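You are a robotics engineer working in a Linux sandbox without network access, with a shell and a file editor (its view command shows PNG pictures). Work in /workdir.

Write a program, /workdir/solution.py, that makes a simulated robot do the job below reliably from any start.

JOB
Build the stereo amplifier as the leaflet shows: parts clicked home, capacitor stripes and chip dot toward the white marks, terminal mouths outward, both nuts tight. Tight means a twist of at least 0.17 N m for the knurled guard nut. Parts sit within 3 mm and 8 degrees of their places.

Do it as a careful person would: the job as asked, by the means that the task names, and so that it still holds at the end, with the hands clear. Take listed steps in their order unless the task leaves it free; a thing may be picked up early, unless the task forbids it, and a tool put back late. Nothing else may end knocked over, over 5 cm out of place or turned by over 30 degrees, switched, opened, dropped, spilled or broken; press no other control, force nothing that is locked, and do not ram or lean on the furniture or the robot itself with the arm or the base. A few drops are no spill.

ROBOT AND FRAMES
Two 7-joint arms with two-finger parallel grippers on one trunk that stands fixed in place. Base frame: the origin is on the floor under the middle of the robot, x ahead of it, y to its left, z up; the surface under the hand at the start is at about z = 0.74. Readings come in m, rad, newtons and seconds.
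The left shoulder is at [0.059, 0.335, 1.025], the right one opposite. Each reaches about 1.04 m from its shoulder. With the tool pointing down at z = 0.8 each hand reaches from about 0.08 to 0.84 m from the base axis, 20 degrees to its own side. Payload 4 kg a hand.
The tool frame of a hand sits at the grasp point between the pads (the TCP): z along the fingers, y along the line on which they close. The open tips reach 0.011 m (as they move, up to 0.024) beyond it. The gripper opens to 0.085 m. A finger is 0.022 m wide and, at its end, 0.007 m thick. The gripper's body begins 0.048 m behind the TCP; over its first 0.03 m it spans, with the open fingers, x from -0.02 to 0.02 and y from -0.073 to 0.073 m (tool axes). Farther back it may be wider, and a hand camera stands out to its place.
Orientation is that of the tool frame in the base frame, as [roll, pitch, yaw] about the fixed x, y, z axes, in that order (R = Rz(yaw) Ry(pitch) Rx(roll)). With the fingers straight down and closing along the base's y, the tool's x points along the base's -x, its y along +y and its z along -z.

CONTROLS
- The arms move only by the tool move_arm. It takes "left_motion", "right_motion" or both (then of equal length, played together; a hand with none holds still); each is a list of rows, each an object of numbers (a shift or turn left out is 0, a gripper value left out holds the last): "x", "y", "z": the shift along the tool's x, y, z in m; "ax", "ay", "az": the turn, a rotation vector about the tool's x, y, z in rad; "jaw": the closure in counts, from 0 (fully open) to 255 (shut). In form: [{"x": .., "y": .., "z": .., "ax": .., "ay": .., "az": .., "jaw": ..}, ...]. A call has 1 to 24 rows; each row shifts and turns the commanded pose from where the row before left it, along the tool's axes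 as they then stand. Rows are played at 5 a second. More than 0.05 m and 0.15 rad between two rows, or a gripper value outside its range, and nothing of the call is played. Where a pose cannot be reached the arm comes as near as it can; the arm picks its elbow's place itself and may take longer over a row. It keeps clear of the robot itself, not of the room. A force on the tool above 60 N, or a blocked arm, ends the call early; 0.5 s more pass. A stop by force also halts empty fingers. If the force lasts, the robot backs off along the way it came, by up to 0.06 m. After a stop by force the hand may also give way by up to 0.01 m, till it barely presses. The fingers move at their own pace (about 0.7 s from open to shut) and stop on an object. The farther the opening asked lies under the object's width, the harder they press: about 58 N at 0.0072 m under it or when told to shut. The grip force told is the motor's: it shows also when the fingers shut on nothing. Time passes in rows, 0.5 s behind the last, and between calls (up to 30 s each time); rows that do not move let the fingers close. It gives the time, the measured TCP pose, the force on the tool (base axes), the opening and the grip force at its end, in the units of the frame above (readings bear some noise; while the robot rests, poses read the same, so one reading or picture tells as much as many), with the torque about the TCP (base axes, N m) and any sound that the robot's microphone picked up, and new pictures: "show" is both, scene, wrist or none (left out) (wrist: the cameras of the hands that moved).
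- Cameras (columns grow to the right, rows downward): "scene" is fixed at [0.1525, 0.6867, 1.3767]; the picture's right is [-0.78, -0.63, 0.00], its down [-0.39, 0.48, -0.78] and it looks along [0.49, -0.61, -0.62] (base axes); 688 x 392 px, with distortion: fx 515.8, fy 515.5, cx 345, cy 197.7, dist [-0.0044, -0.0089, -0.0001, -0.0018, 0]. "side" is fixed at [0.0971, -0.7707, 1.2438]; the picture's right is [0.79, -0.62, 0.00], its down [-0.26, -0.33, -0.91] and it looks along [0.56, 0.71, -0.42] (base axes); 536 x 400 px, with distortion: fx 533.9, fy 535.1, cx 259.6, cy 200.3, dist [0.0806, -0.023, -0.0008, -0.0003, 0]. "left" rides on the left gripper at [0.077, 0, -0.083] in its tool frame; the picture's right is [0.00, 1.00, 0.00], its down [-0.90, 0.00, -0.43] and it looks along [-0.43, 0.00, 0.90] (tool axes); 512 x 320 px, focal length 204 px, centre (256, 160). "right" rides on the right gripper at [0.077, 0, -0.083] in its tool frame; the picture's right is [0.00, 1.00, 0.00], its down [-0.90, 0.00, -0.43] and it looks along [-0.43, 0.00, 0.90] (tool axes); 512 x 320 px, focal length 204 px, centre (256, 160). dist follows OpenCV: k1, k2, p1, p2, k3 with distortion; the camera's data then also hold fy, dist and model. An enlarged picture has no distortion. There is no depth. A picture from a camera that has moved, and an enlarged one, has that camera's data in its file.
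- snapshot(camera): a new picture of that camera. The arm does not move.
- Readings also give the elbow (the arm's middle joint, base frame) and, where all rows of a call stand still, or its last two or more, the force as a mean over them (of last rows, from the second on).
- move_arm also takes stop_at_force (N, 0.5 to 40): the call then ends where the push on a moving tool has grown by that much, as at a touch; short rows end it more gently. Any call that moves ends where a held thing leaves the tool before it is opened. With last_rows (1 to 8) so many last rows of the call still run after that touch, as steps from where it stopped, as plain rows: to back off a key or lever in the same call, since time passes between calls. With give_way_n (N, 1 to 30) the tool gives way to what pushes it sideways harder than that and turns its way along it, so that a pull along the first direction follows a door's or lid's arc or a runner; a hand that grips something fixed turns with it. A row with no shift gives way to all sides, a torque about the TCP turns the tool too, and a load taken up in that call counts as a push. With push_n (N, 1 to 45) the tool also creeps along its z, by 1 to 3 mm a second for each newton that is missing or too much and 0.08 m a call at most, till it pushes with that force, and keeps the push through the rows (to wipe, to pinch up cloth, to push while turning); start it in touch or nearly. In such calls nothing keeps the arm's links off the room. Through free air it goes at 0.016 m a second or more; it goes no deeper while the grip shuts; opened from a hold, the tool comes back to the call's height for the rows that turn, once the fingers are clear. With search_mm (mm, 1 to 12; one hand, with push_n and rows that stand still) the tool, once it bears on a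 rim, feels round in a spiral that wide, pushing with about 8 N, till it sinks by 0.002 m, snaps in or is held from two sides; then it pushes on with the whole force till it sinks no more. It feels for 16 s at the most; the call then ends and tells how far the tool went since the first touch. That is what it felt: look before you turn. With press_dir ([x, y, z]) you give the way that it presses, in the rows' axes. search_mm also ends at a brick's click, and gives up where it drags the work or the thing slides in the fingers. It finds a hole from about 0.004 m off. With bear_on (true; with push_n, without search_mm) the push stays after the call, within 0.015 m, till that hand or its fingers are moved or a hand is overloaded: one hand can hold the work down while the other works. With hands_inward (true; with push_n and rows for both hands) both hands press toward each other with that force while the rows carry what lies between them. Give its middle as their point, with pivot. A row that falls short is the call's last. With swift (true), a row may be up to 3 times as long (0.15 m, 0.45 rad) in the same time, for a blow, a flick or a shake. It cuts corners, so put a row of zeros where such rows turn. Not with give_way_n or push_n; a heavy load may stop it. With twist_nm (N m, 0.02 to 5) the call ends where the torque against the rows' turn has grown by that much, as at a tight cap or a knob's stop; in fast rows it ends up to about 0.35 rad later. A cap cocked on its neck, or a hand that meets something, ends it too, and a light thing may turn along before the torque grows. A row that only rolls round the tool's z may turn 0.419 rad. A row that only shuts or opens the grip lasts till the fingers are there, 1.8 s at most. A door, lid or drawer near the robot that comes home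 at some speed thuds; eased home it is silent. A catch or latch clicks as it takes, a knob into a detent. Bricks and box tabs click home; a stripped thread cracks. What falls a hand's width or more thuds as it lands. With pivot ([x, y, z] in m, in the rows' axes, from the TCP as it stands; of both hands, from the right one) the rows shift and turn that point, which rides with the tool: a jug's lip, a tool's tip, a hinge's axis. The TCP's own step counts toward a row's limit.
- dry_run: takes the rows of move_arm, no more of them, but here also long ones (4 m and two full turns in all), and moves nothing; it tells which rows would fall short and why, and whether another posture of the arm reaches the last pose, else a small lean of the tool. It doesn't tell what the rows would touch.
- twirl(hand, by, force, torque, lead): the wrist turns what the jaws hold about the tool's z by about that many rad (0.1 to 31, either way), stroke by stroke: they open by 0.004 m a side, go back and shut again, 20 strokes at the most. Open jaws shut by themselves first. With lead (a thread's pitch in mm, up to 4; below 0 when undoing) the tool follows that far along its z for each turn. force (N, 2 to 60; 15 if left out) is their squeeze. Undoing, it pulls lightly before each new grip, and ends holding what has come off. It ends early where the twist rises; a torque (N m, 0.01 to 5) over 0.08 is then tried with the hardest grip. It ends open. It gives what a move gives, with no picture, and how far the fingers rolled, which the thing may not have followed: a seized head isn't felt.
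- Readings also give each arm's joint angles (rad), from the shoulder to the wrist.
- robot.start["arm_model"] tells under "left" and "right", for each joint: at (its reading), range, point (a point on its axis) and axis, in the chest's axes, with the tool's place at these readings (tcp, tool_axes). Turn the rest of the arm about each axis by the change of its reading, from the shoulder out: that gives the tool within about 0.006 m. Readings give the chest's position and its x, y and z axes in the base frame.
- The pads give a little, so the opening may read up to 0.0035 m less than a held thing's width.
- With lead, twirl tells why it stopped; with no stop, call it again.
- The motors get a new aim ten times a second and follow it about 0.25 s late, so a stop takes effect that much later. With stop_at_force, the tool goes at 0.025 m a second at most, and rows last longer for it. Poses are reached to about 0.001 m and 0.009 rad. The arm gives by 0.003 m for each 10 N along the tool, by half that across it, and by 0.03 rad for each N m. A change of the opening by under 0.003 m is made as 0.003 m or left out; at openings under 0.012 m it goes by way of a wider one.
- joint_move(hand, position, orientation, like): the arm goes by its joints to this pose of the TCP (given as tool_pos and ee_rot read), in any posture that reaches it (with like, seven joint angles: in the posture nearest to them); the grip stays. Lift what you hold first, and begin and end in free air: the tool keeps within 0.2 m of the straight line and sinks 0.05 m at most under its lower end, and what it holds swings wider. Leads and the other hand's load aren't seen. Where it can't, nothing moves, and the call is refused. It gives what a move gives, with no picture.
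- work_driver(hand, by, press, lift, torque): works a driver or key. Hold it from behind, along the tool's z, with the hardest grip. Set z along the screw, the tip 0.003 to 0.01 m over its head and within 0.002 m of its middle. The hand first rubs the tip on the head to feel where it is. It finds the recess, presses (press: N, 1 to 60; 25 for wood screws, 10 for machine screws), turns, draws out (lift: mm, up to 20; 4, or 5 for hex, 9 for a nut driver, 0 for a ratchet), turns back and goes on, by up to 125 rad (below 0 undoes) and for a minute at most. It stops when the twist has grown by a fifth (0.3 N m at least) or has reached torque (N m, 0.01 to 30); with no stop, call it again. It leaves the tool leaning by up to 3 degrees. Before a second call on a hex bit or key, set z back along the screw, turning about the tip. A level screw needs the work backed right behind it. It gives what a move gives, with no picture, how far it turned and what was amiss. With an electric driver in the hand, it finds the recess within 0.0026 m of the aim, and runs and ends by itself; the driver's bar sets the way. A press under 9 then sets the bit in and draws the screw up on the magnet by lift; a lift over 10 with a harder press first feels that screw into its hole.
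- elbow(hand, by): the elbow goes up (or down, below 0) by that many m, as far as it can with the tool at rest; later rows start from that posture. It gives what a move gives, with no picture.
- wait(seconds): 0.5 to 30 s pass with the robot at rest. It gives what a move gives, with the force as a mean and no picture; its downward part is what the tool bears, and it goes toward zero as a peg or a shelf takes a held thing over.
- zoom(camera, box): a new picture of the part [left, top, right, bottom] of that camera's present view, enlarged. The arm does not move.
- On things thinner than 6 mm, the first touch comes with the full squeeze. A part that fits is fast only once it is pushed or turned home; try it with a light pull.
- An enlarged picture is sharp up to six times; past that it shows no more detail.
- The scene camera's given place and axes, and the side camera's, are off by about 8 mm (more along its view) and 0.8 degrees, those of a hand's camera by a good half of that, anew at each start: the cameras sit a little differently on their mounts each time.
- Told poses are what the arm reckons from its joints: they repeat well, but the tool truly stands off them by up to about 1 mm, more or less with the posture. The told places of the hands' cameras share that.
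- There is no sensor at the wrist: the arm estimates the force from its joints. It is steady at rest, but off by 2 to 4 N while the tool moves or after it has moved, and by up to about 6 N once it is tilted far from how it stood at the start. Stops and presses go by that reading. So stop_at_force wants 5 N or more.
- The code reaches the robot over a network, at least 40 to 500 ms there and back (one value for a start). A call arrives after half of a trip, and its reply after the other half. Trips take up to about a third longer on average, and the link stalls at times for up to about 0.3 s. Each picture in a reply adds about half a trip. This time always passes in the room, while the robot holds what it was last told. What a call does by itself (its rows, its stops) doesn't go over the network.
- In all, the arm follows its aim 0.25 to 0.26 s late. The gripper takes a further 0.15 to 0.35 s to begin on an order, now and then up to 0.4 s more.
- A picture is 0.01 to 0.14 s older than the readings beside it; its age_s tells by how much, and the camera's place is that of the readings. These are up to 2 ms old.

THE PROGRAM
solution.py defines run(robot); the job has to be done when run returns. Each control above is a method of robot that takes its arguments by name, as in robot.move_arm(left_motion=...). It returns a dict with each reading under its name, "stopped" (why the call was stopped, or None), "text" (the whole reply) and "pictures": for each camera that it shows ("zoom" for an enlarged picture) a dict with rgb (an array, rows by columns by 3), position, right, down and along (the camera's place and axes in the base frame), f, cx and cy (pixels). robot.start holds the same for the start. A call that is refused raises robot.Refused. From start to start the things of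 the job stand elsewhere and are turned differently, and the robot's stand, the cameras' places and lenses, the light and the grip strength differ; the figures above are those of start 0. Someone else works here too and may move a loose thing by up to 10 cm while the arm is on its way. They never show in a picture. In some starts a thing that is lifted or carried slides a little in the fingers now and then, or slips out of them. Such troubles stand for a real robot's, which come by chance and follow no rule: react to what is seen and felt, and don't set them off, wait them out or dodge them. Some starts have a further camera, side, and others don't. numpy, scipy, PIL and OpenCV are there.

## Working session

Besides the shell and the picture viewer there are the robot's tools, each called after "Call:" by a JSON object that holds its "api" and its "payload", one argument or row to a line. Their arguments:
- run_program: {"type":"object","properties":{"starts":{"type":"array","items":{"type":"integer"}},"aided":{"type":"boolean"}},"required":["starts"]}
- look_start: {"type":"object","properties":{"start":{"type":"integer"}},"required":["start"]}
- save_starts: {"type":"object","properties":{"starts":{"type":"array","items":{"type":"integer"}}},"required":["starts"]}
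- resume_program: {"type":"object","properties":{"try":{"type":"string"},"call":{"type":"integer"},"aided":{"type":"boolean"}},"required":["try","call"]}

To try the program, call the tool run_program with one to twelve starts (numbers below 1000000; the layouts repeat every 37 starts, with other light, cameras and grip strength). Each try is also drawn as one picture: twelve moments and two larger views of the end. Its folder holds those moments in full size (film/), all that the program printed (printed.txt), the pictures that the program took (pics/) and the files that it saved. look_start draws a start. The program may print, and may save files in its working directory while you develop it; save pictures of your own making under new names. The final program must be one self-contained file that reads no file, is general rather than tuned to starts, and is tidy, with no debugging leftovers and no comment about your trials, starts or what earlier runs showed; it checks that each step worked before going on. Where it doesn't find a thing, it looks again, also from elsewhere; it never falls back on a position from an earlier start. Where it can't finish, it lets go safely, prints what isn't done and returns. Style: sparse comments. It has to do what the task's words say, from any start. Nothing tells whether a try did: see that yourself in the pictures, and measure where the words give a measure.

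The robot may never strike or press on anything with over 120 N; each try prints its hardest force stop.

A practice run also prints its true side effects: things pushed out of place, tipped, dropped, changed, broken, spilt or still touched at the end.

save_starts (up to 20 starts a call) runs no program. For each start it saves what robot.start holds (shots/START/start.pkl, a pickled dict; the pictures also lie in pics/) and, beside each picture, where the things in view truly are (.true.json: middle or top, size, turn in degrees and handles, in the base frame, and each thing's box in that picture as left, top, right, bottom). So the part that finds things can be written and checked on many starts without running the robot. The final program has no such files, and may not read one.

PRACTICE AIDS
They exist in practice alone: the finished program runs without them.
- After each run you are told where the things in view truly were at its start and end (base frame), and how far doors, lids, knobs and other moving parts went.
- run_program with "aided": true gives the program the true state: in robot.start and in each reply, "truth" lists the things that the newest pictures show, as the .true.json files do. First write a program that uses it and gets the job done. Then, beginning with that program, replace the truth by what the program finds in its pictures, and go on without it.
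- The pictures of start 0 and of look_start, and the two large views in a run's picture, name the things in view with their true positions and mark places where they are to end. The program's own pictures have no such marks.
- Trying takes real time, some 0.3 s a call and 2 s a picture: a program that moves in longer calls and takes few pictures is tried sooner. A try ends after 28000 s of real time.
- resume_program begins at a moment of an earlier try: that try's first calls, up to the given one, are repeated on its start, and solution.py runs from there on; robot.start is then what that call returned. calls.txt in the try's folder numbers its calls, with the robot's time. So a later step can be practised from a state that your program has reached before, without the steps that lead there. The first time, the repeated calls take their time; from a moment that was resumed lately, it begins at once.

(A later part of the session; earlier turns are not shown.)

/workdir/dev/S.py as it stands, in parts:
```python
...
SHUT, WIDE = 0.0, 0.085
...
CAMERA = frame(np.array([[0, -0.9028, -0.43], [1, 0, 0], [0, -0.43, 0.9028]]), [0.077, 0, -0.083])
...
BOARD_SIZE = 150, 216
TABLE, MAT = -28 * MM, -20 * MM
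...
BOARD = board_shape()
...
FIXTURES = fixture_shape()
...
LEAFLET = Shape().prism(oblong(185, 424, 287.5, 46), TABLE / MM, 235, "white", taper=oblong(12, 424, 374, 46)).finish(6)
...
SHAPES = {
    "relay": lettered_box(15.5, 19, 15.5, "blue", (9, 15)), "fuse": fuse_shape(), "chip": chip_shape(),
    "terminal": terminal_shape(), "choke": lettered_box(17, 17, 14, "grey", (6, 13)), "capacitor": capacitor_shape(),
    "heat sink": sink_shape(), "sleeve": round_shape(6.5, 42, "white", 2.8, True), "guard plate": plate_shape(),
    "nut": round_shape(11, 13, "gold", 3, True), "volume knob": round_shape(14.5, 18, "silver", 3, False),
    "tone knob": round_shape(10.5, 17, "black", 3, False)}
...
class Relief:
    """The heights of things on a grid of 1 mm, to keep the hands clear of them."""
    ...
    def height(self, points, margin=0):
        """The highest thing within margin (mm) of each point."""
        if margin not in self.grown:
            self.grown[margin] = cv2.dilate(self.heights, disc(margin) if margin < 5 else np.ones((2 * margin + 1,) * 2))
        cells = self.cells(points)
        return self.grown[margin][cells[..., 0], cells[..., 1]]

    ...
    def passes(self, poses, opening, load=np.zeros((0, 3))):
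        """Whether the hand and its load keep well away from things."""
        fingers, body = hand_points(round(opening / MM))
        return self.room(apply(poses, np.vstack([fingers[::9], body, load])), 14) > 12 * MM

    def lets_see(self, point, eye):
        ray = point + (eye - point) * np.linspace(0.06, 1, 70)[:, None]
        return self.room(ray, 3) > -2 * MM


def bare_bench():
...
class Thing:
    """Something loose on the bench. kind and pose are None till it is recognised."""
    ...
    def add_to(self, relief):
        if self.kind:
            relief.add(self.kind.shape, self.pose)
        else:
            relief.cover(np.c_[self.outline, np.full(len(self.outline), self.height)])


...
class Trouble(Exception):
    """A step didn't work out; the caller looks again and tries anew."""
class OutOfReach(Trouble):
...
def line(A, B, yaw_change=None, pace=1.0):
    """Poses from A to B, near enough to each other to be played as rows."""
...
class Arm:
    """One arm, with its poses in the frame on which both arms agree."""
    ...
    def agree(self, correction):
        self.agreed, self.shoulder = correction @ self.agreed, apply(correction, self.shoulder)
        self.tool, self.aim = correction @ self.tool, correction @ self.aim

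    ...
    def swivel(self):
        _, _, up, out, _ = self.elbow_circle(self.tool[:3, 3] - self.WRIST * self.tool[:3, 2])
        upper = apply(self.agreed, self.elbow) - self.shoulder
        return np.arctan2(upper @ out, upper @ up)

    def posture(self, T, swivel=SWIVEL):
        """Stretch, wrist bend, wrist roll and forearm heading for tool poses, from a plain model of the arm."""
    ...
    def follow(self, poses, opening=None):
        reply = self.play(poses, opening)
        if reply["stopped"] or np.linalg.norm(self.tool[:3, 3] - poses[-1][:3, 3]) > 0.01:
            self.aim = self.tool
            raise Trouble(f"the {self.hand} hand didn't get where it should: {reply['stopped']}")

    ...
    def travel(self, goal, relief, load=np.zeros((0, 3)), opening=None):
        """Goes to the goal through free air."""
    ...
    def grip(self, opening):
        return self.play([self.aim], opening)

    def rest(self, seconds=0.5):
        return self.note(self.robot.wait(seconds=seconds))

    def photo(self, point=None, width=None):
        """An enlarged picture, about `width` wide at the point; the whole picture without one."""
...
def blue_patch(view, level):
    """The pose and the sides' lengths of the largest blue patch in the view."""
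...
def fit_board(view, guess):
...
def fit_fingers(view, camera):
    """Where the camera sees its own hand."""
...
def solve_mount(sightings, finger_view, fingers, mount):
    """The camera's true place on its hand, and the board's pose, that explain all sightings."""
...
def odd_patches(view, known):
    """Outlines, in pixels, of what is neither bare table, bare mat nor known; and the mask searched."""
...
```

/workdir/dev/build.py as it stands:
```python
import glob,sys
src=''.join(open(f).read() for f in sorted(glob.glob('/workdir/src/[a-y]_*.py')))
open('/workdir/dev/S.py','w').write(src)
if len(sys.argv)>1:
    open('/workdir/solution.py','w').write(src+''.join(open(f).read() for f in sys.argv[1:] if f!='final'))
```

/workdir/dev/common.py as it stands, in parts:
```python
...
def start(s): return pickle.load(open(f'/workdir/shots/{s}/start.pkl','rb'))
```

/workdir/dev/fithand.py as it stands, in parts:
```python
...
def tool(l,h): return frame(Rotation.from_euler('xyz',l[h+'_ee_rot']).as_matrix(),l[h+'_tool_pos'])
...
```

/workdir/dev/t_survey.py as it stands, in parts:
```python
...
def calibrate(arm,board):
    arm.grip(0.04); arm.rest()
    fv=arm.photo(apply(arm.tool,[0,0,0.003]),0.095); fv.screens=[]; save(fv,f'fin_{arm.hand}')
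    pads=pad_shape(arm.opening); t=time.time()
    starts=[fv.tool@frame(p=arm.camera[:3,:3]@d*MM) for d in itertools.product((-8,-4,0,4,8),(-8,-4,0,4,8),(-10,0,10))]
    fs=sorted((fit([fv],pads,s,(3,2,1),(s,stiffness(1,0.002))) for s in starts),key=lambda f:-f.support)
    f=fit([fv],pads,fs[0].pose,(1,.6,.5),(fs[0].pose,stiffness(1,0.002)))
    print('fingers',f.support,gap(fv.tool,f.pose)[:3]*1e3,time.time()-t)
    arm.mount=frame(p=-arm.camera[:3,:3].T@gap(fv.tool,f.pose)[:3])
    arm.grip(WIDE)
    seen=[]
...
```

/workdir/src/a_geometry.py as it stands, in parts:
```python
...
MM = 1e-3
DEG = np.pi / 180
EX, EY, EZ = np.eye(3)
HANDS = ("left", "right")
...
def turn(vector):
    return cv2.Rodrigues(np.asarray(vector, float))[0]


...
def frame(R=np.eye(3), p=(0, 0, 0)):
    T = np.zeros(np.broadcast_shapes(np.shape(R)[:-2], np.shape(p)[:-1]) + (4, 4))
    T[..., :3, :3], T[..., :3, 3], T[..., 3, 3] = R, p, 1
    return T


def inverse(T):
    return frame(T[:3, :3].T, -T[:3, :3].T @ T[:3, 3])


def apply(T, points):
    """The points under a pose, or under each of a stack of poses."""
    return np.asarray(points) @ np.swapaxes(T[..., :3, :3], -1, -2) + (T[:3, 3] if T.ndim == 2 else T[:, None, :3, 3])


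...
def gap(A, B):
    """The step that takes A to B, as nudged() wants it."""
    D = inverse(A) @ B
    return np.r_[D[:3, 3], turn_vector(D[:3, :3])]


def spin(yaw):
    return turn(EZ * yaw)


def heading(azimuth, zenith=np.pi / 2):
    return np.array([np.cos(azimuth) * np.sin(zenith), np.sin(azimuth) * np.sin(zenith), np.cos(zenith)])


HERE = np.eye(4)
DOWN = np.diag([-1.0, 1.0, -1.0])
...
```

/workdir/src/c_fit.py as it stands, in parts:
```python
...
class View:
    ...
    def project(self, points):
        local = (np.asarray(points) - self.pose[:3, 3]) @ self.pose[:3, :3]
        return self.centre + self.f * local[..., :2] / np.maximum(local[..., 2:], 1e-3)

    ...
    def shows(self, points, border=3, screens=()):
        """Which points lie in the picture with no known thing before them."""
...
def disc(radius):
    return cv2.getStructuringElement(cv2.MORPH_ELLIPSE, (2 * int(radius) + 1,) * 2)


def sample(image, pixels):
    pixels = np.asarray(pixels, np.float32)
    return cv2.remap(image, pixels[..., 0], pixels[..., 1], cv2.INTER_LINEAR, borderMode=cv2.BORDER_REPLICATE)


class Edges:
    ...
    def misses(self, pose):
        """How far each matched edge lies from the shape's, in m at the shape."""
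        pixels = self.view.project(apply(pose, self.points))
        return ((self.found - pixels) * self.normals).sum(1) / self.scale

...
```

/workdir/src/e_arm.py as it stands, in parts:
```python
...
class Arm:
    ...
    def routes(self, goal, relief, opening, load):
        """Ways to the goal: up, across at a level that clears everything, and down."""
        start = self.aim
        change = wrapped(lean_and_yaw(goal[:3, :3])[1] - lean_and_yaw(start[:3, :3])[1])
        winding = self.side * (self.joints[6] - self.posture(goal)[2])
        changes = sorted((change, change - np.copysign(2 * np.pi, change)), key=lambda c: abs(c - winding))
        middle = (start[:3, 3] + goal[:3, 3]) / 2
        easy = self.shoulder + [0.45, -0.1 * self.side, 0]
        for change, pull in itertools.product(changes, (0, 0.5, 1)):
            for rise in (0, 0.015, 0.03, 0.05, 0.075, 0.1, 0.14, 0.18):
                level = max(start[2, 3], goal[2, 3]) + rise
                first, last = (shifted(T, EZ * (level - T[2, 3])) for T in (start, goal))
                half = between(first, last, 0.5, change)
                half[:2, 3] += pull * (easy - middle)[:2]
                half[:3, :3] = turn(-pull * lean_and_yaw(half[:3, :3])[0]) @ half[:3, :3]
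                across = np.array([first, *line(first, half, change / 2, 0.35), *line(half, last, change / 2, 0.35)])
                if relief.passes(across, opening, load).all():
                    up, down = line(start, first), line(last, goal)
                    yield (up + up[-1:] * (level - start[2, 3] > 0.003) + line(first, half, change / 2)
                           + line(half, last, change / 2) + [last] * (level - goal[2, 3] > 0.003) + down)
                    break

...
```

View /tmp/a.png

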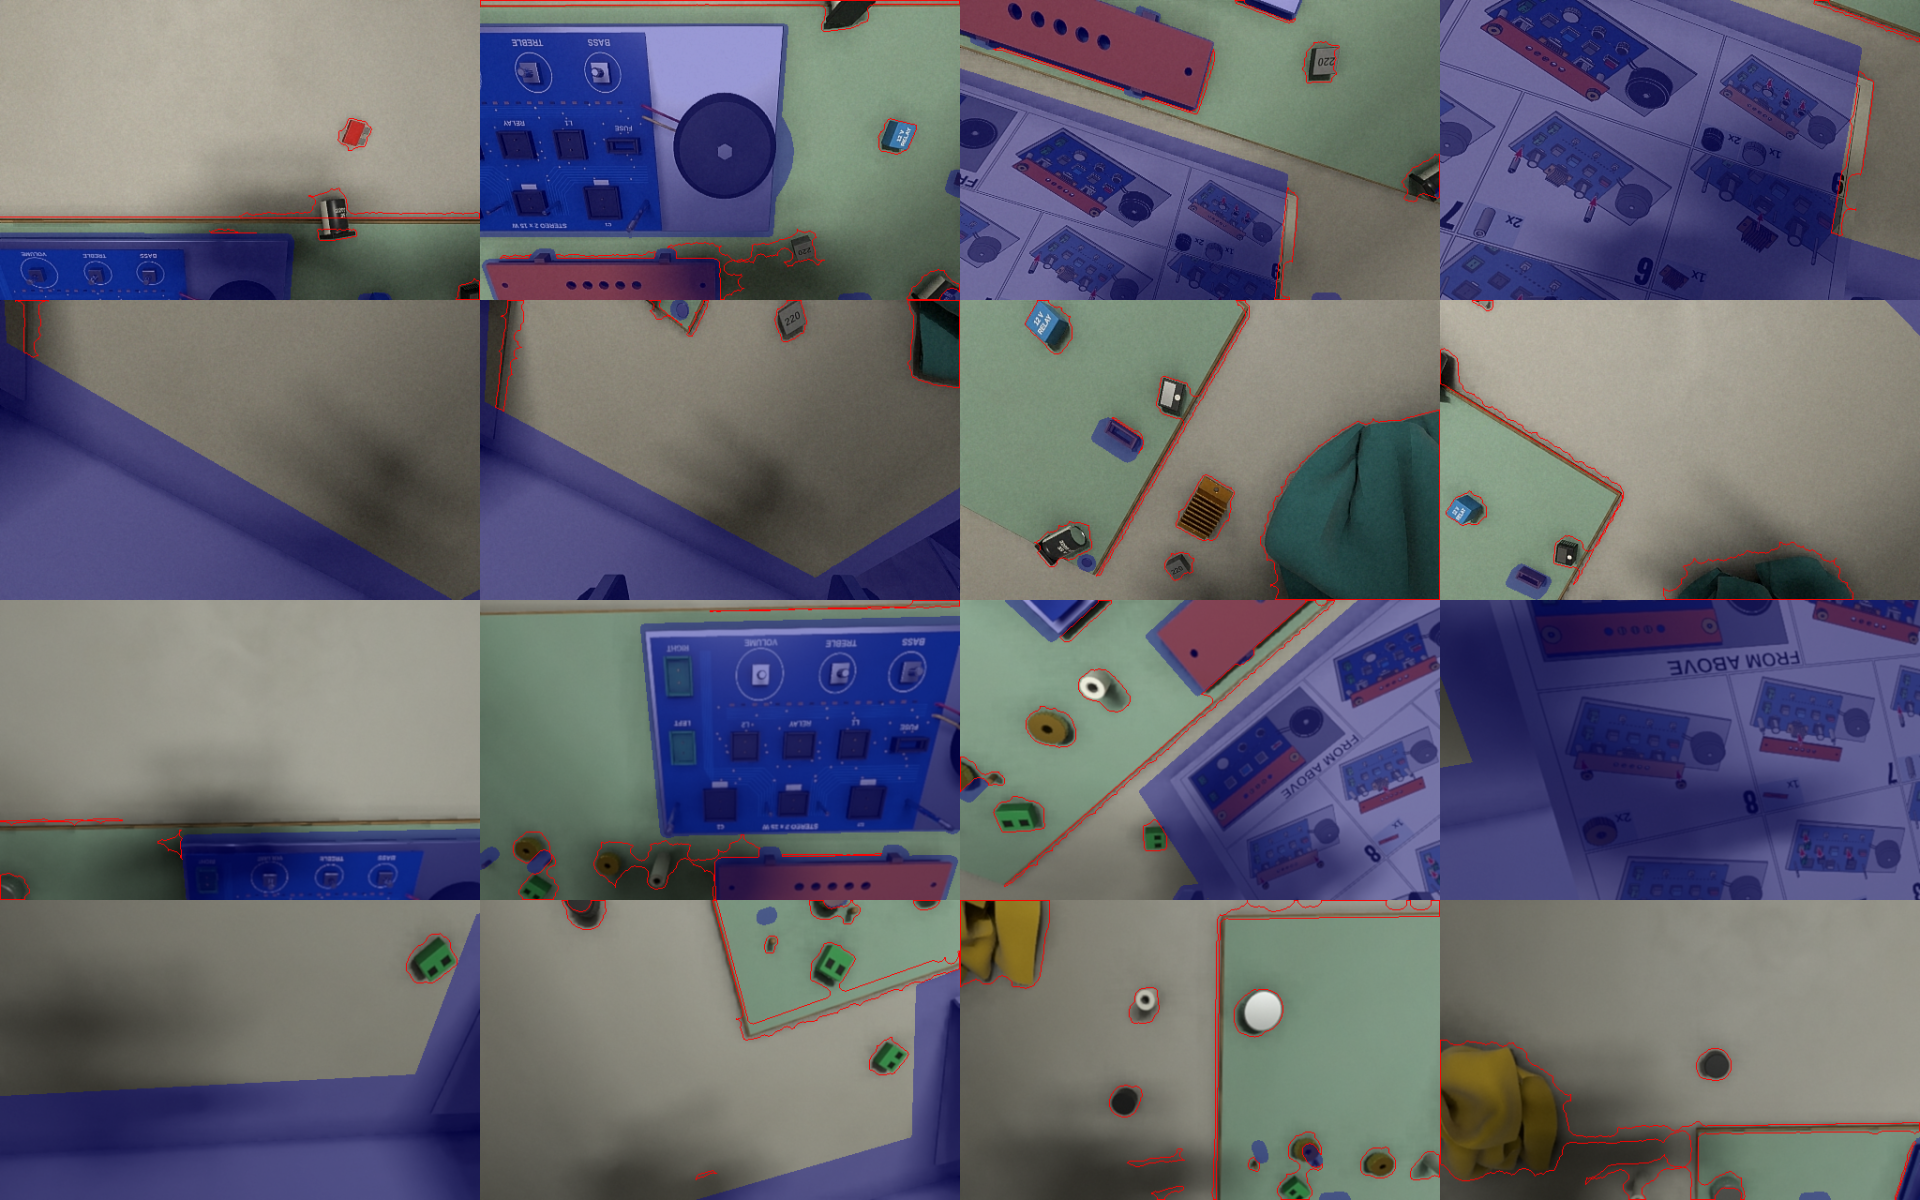

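```bash
cd /workdir; cat > src/h_workshop.py <<'E'


# ---------------------------------------------------------------- looking about

LEANS = [np.eye(3)] + [turn(heading(a * DEG) * lean * DEG) for lean in (14, 28, 42) for a in range(0, 360, 45)]
ATTITUDES = np.array([lean @ spin(yaw * DEG) @ DOWN for lean in LEANS for yaw in range(0, 360, 15)])


class Workshop:
    """Both arms and what they know of the bench, in the board's frame."""

    def __init__(self, robot):
        self.robot = robot
        self.arms = [Arm(robot, hand) for hand in HANDS]
        self.active = None
        self.bench = bare_bench()
        self.things = []
        self.clutter = np.zeros(Relief.SIZE, np.uint8)
        self.surveyed = False

    def relief(self, without=None):
        relief = Relief(self.bench.heights if self.surveyed else np.maximum(self.bench.heights, 0.09))
        for thing in self.things:
            if thing is not without:
                thing.add_to(relief)
        return relief

    def park(self, arm):
        spot = arm.shoulder + [0.27, arm.side * 0.22, -0.02]
        arm.travel(frame(spin(arm.side * 1.2) @ DOWN, spot), self.relief())

    def take_turn(self, arm):
        """One arm works at a time; the other waits aside."""
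        if self.active is not arm:
            self.park(self.arms[arm is self.arms[0]])
            self.active = arm

    def look(self, point, distance, width, dislike, arms=None, sights=(0, 17, 34)):
        """A picture of the point. dislike rates directions from the point to the camera."""
        relief, options = self.relief(), []
        for sight, arm in itertools.product(sights, arms or self.arms):
            back = ATTITUDES @ heading(0, np.pi - sight * DEG)
            poses = frame(ATTITUDES, point + back * distance - ATTITUDES @ CAMERA[:3, 3])
            strain = arm.strain(poses)
            cost = (dislike(back) + 6 * np.maximum(strain - 0.25, 0) + 1.5 * np.arccos(-ATTITUDES[:, 2, 2].clip(-1, 1))
                    + 0.25 * np.abs(arm.posture(poses)[2] - arm.joints[6]) + 1.5 * (arm is not self.active))
            options += [(cost[k], arm, poses[k]) for k in np.flatnonzero(strain < 0.9)]
        failures = 0
        for _, arm, pose in sorted(options, key=lambda option: option[0]):
            if relief.lets_see(point, apply(pose, CAMERA[:3, 3])) and relief.passes(pose, WIDE):
                self.take_turn(arm)
                try:
                    arm.travel(pose, relief, opening=WIDE)
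                except OutOfReach:
                    failures += 1
                    if failures < 6:
                        continue
                    raise
                arm.rest()
                return arm.photo(point, width)
        raise OutOfReach("no place to look from")

    def find_board(self):
        """Sets both arms' frames roughly on the board."""
        level = 0.74 - TABLE
        for attempt in range(4):
            patches = [blue_patch(arm.photo(), level) for arm in self.arms]
            found = [pose for pose, sides in patches if np.abs(sides / MM - BOARD_SIZE).max() < 30]
            if found:
                for arm in self.arms:
                    arm.agree(frame(p=-np.mean(found, 0)[:3, 3]))
                return
            for arm in self.arms:
                spot = [0.42 + 0.05 * attempt, arm.side * (0.16 + 0.06 * attempt), 1.05]
                arm.follow(line(arm.aim, frame(DOWN, spot)))
        raise Trouble("the board isn't to be seen")

    def calibrate(self, arm):
        """Finds how the camera sits on the hand, and sets the arm's frame on the board."""
        self.take_turn(arm)
        arm.grip(0.04)
        arm.rest()
        finger_view = arm.photo(apply(arm.tool, [0, 0, 0.003]), 0.095)
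        fingers = fit_fingers(finger_view, arm.camera)
        arm.mount = inverse(finger_view.told) @ finger_view.tool @ inverse(fingers.pose) @ finger_view.pose
        sightings = []
        for yaw, x, y in ((0, 0, 35), (0, 0, -35), (90, 0, 0), (180, 0, 0), (45, 0, 0), (135, 0, 0), (20, -20, 0)):
            around = heading(np.pi + arm.side * yaw * DEG, 17 * DEG)
            spot = np.array([x, y, 0]) * MM
            view = self.look(spot, 0.27, 0.42 if 40 < yaw < 140 else 0.36, lambda back: -150 * back @ around, [arm], (17,))
            guess = sightings[-1][1].pose if sightings else blue_patch(view, 0)[0]
            seen = None if guess is None else fit_board(view, guess)
            log('cal', arm.hand, yaw, seen and seen.support); keep(view, f'cal_{arm.hand}_{len(sightings)}')
            if seen and seen.support > 0.6:
                sightings.append((view, seen))
            if len(sightings) == 4:
                arm.mount, board, misses = solve_mount(sightings, finger_view, fingers, arm.mount)
                log('mount', fingers.support, gap(HERE, arm.mount) / np.repeat([MM, DEG], 3), 'board', gap(HERE, board) / np.repeat([MM, DEG], 3), misses.round(1))
                keep(finger_view, f'fin_{arm.hand}')
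                return arm.agree(inverse(board))
        raise Trouble(f"the {arm.hand} camera couldn't be set on the board")

    def known(self):
        return [(FIXTURES, HERE), (BOARD, HERE), (LEAFLET, HERE)] + [(t.kind.shape, t.pose) for t in self.things if t.kind]

    def survey(self, slant=EZ):
        """Looks over the bench from above and notes all that lies about."""
        x, y = np.meshgrid(np.arange(-0.3, 0.35, 0.01), np.arange(-0.52, 0.6, 0.01), indexing="ij")
        cells = np.stack([x, y, 0 * x + MAT], -1)
        unseen = (np.abs(x / 0.36) ** 3 + np.abs((y - 0.04) / 0.56) ** 3 < 1) & (self.bench.height(cells, 5) < MAT + MM)
        for side in (y < 0, y >= 0)[::1 if self.active is self.arms[1] else -1]:
            while (unseen & side).sum() > 0:
                gain = cv2.GaussianBlur((unseen & side).astype(np.float32), (0, 0), 7, borderType=cv2.BORDER_CONSTANT)
                nearby = np.linalg.norm(cells - self.active.tool[:3, 3], axis=2)
                best = np.unravel_index((gain * (unseen & side) / (0.6 + nearby)).argmax(), gain.shape)
                if gain[best] < 0.012:
                    break
                unseen[max(best[0] - 1, 0):best[0] + 2, max(best[1] - 1, 0):best[1] + 2] = False
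                try:
                    view = self.look(cells[best], 0.3, 0.42, lambda back: -25 * back @ slant, sights=(12,))
                except OutOfReach:
                    continue
                keep(view, 'sv')
                searched = cv2.erode(self.note_patches(view).astype(np.uint8), disc(4), borderValue=1)
                shown = view.shows(cells.reshape(-1, 3), border=22).reshape(x.shape)
                unseen &= ~(shown & (sample(searched, view.project(cells)) > 0))
        self.surveyed = True

    def note_patches(self, view):
        patches, searched = odd_patches(view, self.known())
        return searched
E
cat > dev/t_log.py <<'E'


import pickle, time, collections
np.set_printoptions(precision=2, suppress=True, linewidth=220)
_n = collections.Counter(); _t0 = time.time()
def log(*a):
    with open('log.txt', 'a') as f: print(f'[{time.time()-_t0:.0f}]', *(f'{x:.3f}' if isinstance(x, float) else x for x in a), file=f)
def keep(v, n):
    _n[n] += 1; n = f'{n}_{_n[n]:03d}'
    d = {**v.__dict__, '_slopes': None, 'screens': []}
    d = {k: x for k, x in d.items() if not k.startswith('_')}
    pickle.dump(d, open(n + '.pkl', 'wb')); return n
E
cat > dev/t_data.py <<'E'

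def run(robot):
    w = Workshop(robot)
    w.find_board()
    for arm in w.arms: w.calibrate(arm)
    T = {}
    def gather(r):
        for t in r.get('truth', []) or []:
            T[(t['name'], tuple(t['centre']))] = t
    gather(robot.start); log(len(T), type(robot.start.get('truth')))
    plate = Thing(np.array([.135, .046, -.008]), None, 0); plate.kind = namedtuple('K', 'shape')(SHAPES['guard plate']); plate.pose = frame(p=plate.spot); w.things.append(plate)
    w.survey()
    pickle.dump([a.agreed for a in w.arms], open('agreed.pkl', 'wb'))
    log('swivel', [a.swivel() for a in w.arms])
    print('ok')
E
cd dev; python3 build.py t_log.py t_data.py; python3 -c "import S"
```

```text
(no output)
```

Call:
{"api": "run_program", "payload": {
  "starts": [3,22,36],
  "aided": true
}}

```text
start 3: the program crashed; ended at 1 s after 2 calls; force stops 0; side effects: none; picture: runs/008_start3/film.png
truly, at the start (base frame, m): amplifier chassis middle [0.571, 0.15, 0.787], turned -90.0 degrees; spacer sleeve middle [0.531, -0.275, 0.761], turned -121.0 degrees; spacer sleeve middle [0.681, -0.013, 0.769], turned 143.0 degrees; heat sink middle [0.624, 0.575, 0.751], turned 3.0 degrees; guard plate middle [0.706, 0.15, 0.762], turned -90.0 degrees; amplifier chip middle [0.556, 0.504, 0.754], turned -163.0 degrees; relay middle [0.566, 0.409, 0.756], turned 170.0 degrees; blade fuse middle [0.397, 0.363, 0.743], turned -15.0 degrees; smoothing capacitor middle [0.469, 0.35, 0.757], turned 147.0 degrees; output choke middle [0.67, 0.343, 0.755], turned -70.0 degrees; terminal block middle [0.711, -0.143, 0.755], turned 150.0 degrees; small tone knob middle [0.414, -0.204, 0.748], turned 4.0 degrees; knurled guard nut middle [0.665, -0.138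, 0.754], turned -72.0 degrees; smoothing capacitor middle [0.72, 0.483, 0.759], turned 151.0 degrees; output choke middle [0.688, 0.585, 0.747], turned 153.0 degrees; terminal block middle [0.806, -0.098, 0.747], turned 44.0 degrees
truly, at the end (base frame, m): amplifier chassis middle [0.571, 0.15, 0.787], turned -90.0 degrees; spacer sleeve middle [0.531, -0.275, 0.761], turned -121.0 degrees; spacer sleeve middle [0.681, -0.013, 0.769], turned 143.0 degrees; heat sink middle [0.624, 0.575, 0.751], turned 3.0 degrees; guard plate middle [0.706, 0.15, 0.762], turned -90.0 degrees; amplifier chip middle [0.556, 0.504, 0.754], turned -163.0 degrees; relay middle [0.566, 0.409, 0.756], turned 170.0 degrees; blade fuse middle [0.397, 0.363, 0.743], turned -15.0 degrees; smoothing capacitor middle [0.469, 0.35, 0.757], turned 147.0 degrees; output choke middle [0.67, 0.343, 0.755], turned -70.0 degrees; terminal block middle [0.711, -0.143, 0.755], turned 150.0 degrees; small tone knob middle [0.414, -0.204, 0.748], turned 4.0 degrees; knurled guard nut middle [0.665, -0.138, 0.754], turned -72.0 degrees; smoothing capacitor middle [0.72, 0.483, 0.759], turned 151.0 degrees; output choke middle [0.688, 0.585, 0.747], turned 153.0 degrees; terminal block middle [0.806, -0.098, 0.747], turned 44.0 degrees
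Traceback (most recent call last):
  File "solution.py", line 1006, in run
    for arm in w.arms: w.calibrate(arm)
                       ~~~~~~~~~~~^^^^^
  File "solution.py", line 938, in calibrate
    self.take_turn(arm)
    ~~~~~~~~~~~~~~^^^^^
  File "solution.py", line 893, in take_turn
    self.park(self.arms[arm is self.arms[0]])
    ~~~~~~~~~^^^^^^^^^^^^^^^^^^^^^^^^^^^^^^^^
  File "solution.py", line 888, in park
    arm.travel(frame(spin(arm.side * 1.2) @ DOWN, spot), self.relief())
    ~~~~~~~~~~^^^^^^^^^^^^^^^^^^^^^^^^^^^^^^^^^^^^^^^^^^^^^^^^^^^^^^^^^
  File "solution.py", line 734, in travel
    for route in self.routes(goal, relief, max(self.opening, opening or 0), load):
                 ~~~~~~~~~~~^^^^^^^^^^^^^^^^^^^^^^^^^^^^^^^^^^^^^^^^^^^^^^^^^^^^^
  File "solution.py", line 726, in routes
    yield (up + up[-1:] * (level - start[2, 3] > 0.003) + line(first, half, change / 2)
                ~~~~~~~~^~~~~~~~~~~~~~~~~~~~~~~~~~~~~~~
TypeError: can't multiply sequence by non-int of type 'numpy.bool'

start 22: the program crashed; ended at 0 s after 2 calls; force stops 0; side effects: none; picture: runs/008_start22/film.png
truly, at the start (base frame, m): amplifier chassis middle [0.621, 0.15, 0.787], turned -90.0 degrees; spacer sleeve middle [0.579, -0.189, 0.769], turned -113.0 degrees; spacer sleeve middle [0.553, -0.035, 0.769], turned 31.0 degrees; heat sink middle [0.52, 0.392, 0.758], turned 129.0 degrees; guard plate middle [0.756, 0.15, 0.762], turned -90.0 degrees; amplifier chip middle [0.401, 0.272, 0.746], turned -41.0 degrees; relay middle [0.671, 0.333, 0.756], turned 3.0 degrees; blade fuse middle [0.577, 0.433, 0.751], turned -64.0 degrees; smoothing capacitor middle [0.589, 0.503, 0.759], turned -66.0 degrees; output choke middle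 [0.654, 0.385, 0.755], turned 169.0 degrees; terminal block middle [0.579, -0.097, 0.755], turned 149.0 degrees; small tone knob middle [0.928, -0.094, 0.748], turned 28.0 degrees; knurled guard nut middle [0.529, -0.13, 0.754], turned -86.0 degrees; smoothing capacitor middle [0.618, 0.336, 0.759], turned -69.0 degrees; output choke middle [0.791, 0.374, 0.755], turned 118.0 degrees; terminal block middle [0.66, -0.251, 0.747], turned -151.0 degrees
truly, at the end (base frame, m): amplifier chassis middle [0.621, 0.15, 0.787], turned -90.0 degrees; spacer sleeve middle [0.579, -0.189, 0.769], turned -113.0 degrees; spacer sleeve middle [0.553, -0.035, 0.769], turned 31.0 degrees; heat sink middle [0.52, 0.392, 0.758], turned 129.0 degrees; guard plate middle [0.756, 0.15, 0.762], turned -90.0 degrees; amplifier chip middle [0.401, 0.272, 0.746], turned -41.0 degrees; relay middle [0.671, 0.333, 0.756], turned 3.0 degrees; blade fuse middle [0.577, 0.433, 0.751], turned -64.0 degrees; smoothing capacitor middle [0.589, 0.503, 0.759], turned -66.0 degrees; output choke middle [0.654, 0.385, 0.755], turned 169.0 degrees; terminal block middle [0.579, -0.097, 0.755], turned 149.0 degrees; small tone knob middle [0.928, -0.094, 0.748], turned 28.0 degrees; knurled guard nut middle [0.529, -0.13, 0.754], turned -86.0 degrees; smoothing capacitor middle [0.618, 0.336, 0.759], turned -69.0 degrees; output choke middle [0.791, 0.374, 0.755], turned 118.0 degrees; terminal block middle [0.66, -0.251, 0.747], turned -151.0 degrees
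Traceback (most recent call last):
  File "solution.py", line 1006, in run
    for arm in w.arms: w.calibrate(arm)
                       ~~~~~~~~~~~^^^^^
  File "solution.py", line 938, in calibrate
    self.take_turn(arm)
    ~~~~~~~~~~~~~~^^^^^
  File "solution.py", line 893, in take_turn
    self.park(self.arms[arm is self.arms[0]])
    ~~~~~~~~~^^^^^^^^^^^^^^^^^^^^^^^^^^^^^^^^
  File "solution.py", line 888, in park
    arm.travel(frame(spin(arm.side * 1.2) @ DOWN, spot), self.relief())
    ~~~~~~~~~~^^^^^^^^^^^^^^^^^^^^^^^^^^^^^^^^^^^^^^^^^^^^^^^^^^^^^^^^^
  File "solution.py", line 734, in travel
    for route in self.routes(goal, relief, max(self.opening, opening or 0), load):
                 ~~~~~~~~~~~^^^^^^^^^^^^^^^^^^^^^^^^^^^^^^^^^^^^^^^^^^^^^^^^^^^^^
  File "solution.py", line 726, in routes
    yield (up + up[-1:] * (level - start[2, 3] > 0.003) + line(first, half, change / 2)
                ~~~~~~~~^~~~~~~~~~~~~~~~~~~~~~~~~~~~~~~
TypeError: can't multiply sequence by non-int of type 'numpy.bool'

start 36: the program crashed; ended at 0 s after 2 calls; force stops 0; side effects: none; picture: runs/008_start36/film.png
truly, at the start (base frame, m): amplifier chassis middle [0.621, -0.1, 0.787], turned -90.0 degrees; spacer sleeve middle [0.519, -0.521, 0.761], turned 98.0 degrees; spacer sleeve middle [0.68, -0.332, 0.769], turned 53.0 degrees; heat sink middle [0.85, 0.242, 0.751], turned -60.0 degrees; guard plate middle [0.756, -0.1, 0.762], turned -90.0 degrees; amplifier chip middle [0.807, 0.164, 0.75], turned 135.0 degrees; relay middle [0.669, 0.119, 0.756], turned -117.0 degrees; blade fuse middle [0.488, 0.078, 0.743], turned -159.0 degrees; smoothing capacitor middle [0.739, 0.314, 0.751], turned -91.0 degrees; output choke middle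 [0.528, 0.117, 0.755], turned -115.0 degrees; terminal block middle [0.79, -0.42, 0.755], turned -22.0 degrees; small tone knob middle [0.433, -0.244, 0.748], turned 89.0 degrees; knurled guard nut middle [0.671, -0.286, 0.754], turned -25.0 degrees; smoothing capacitor middle [0.719, 0.179, 0.759], turned -162.0 degrees; output choke middle [0.733, 0.094, 0.755], turned -67.0 degrees; terminal block middle [0.569, -0.396, 0.755], turned 138.0 degrees
truly, at the end (base frame, m): amplifier chassis middle [0.621, -0.1, 0.787], turned -90.0 degrees; spacer sleeve middle [0.519, -0.521, 0.761], turned 98.0 degrees; spacer sleeve middle [0.68, -0.332, 0.769], turned 53.0 degrees; heat sink middle [0.85, 0.242, 0.751], turned -60.0 degrees; guard plate middle [0.756, -0.1, 0.762], turned -90.0 degrees; amplifier chip middle [0.807, 0.164, 0.75], turned 135.0 degrees; relay middle [0.669, 0.119, 0.756], turned -117.0 degrees; blade fuse middle [0.488, 0.078, 0.743], turned -159.0 degrees; smoothing capacitor middle [0.739, 0.314, 0.751], turned -91.0 degrees; output choke middle [0.528, 0.117, 0.755], turned -115.0 degrees; terminal block middle [0.79, -0.42, 0.755], turned -22.0 degrees; small tone knob middle [0.433, -0.244, 0.748], turned 89.0 degrees; knurled guard nut middle [0.671, -0.286, 0.754], turned -25.0 degrees; smoothing capacitor middle [0.719, 0.179, 0.759], turned -162.0 degrees; output choke middle [0.733, 0.094, 0.755], turned -67.0 degrees; terminal block middle [0.569, -0.396, 0.755], turned 138.0 degrees
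Traceback (most recent call last):
  File "solution.py", line 1006, in run
    for arm in w.arms: w.calibrate(arm)
                       ~~~~~~~~~~~^^^^^
  File "solution.py", line 938, in calibrate
    self.take_turn(arm)
    ~~~~~~~~~~~~~~^^^^^
  File "solution.py", line 893, in take_turn
    self.park(self.arms[arm is self.arms[0]])
    ~~~~~~~~~^^^^^^^^^^^^^^^^^^^^^^^^^^^^^^^^
  File "solution.py", line 888, in park
    arm.travel(frame(spin(arm.side * 1.2) @ DOWN, spot), self.relief())
    ~~~~~~~~~~^^^^^^^^^^^^^^^^^^^^^^^^^^^^^^^^^^^^^^^^^^^^^^^^^^^^^^^^^
  File "solution.py", line 734, in travel
    for route in self.routes(goal, relief, max(self.opening, opening or 0), load):
                 ~~~~~~~~~~~^^^^^^^^^^^^^^^^^^^^^^^^^^^^^^^^^^^^^^^^^^^^^^^^^^^^^
  File "solution.py", line 726, in routes
    yield (up + up[-1:] * (level - start[2, 3] > 0.003) + line(first, half, change / 2)
                ~~~~~~~~^~~~~~~~~~~~~~~~~~~~~~~~~~~~~~~
TypeError: can't multiply sequence by non-int of type 'numpy.bool'
```

```bash
cd /workdir; python3 - <<'E'
s=open('/workdir/src/e_arm.py').read()
s=s.replace('''                    up, down = line(start, first), line(last, goal)
                    yield (up + up[-1:] * (level - start[2, 3] > 0.003) + line(first, half, change / 2)
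                           + line(half, last, change / 2) + [last] * (level - goal[2, 3] > 0.003) + down)
''','''                    up = line(start, first) + [first] if level > start[2, 3] else []
                    down = [last] + line(last, goal) if level > goal[2, 3] else []
                    yield up + line(first, half, change / 2) + line(half, last, change / 2) + down
''')
open('/workdir/src/e_arm.py','w').write(s)
E
cd dev; python3 build.py t_log.py t_data.py; nproc; free -m | head -2
```

```text
2
               total        used        free      shared  buff/cache   available
Mem:            3984         286        3627          13         290        3698
```

Call:
{"api": "run_program", "payload": {
  "starts": [22],
  "aided": true
}}

```text
start 22: the program crashed; ended at 7 s after 7 calls; force stops 0; side effects: none; picture: runs/009_start22/film.png
truly, at the start (base frame, m): amplifier chassis middle [0.621, 0.15, 0.787], turned -90.0 degrees; spacer sleeve middle [0.579, -0.189, 0.769], turned -113.0 degrees; spacer sleeve middle [0.553, -0.035, 0.769], turned 31.0 degrees; heat sink middle [0.52, 0.392, 0.758], turned 129.0 degrees; guard plate middle [0.756, 0.15, 0.762], turned -90.0 degrees; amplifier chip middle [0.401, 0.272, 0.746], turned -41.0 degrees; relay middle [0.671, 0.333, 0.756], turned 3.0 degrees; blade fuse middle [0.577, 0.433, 0.751], turned -64.0 degrees; smoothing capacitor middle [0.589, 0.503, 0.759], turned -66.0 degrees; output choke middle [0.654, 0.385, 0.755], turned 169.0 degrees; terminal block middle [0.579, -0.097, 0.755], turned 149.0 degrees; small tone knob middle [0.928, -0.094, 0.748], turned 28.0 degrees; knurled guard nut middle [0.529, -0.13, 0.754], turned -86.0 degrees; smoothing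 capacitor middle [0.618, 0.336, 0.759], turned -69.0 degrees; output choke middle [0.791, 0.374, 0.755], turned 118.0 degrees; terminal block middle [0.66, -0.251, 0.747], turned -151.0 degrees
truly, at the end (base frame, m): amplifier chassis middle [0.621, 0.15, 0.787], turned -90.0 degrees; spacer sleeve middle [0.579, -0.189, 0.769], turned -113.0 degrees; spacer sleeve middle [0.553, -0.035, 0.769], turned 31.0 degrees; heat sink middle [0.52, 0.392, 0.758], turned 129.0 degrees; guard plate middle [0.756, 0.15, 0.762], turned -90.0 degrees; amplifier chip middle [0.401, 0.272, 0.746], turned -41.0 degrees; relay middle [0.671, 0.333, 0.756], turned 3.0 degrees; blade fuse middle [0.577, 0.433, 0.751], turned -64.0 degrees; smoothing capacitor middle [0.589, 0.503, 0.759], turned -66.0 degrees; output choke middle [0.654, 0.385, 0.755], turned 169.0 degrees; terminal block middle [0.579, -0.097, 0.755], turned 149.0 degrees; knurled guard nut middle [0.529, -0.13, 0.754], turned -86.0 degrees; smoothing capacitor middle [0.618, 0.336, 0.759], turned -69.0 degrees; output choke middle [0.791, 0.374, 0.755], turned 118.0 degrees; terminal block middle [0.66, -0.251, 0.747], turned -151.0 degrees; small tone knob middle [0.728, -0.269, 0.748], turned -64.0 degrees
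Traceback (most recent call last):
  File "solution.py", line 1006, in run
    for arm in w.arms: w.calibrate(arm)
                       ~~~~~~~~~~~^^^^^
  File "solution.py", line 948, in calibrate
    view = self.look(spot, 0.27, 0.42 if 40 < yaw < 140 else 0.36, lambda back: -150 * back @ around, [arm], (17,))
  File "solution.py", line 919, in look
    raise OutOfReach("no place to look from")
<run_path>.OutOfReach: no place to look from
```

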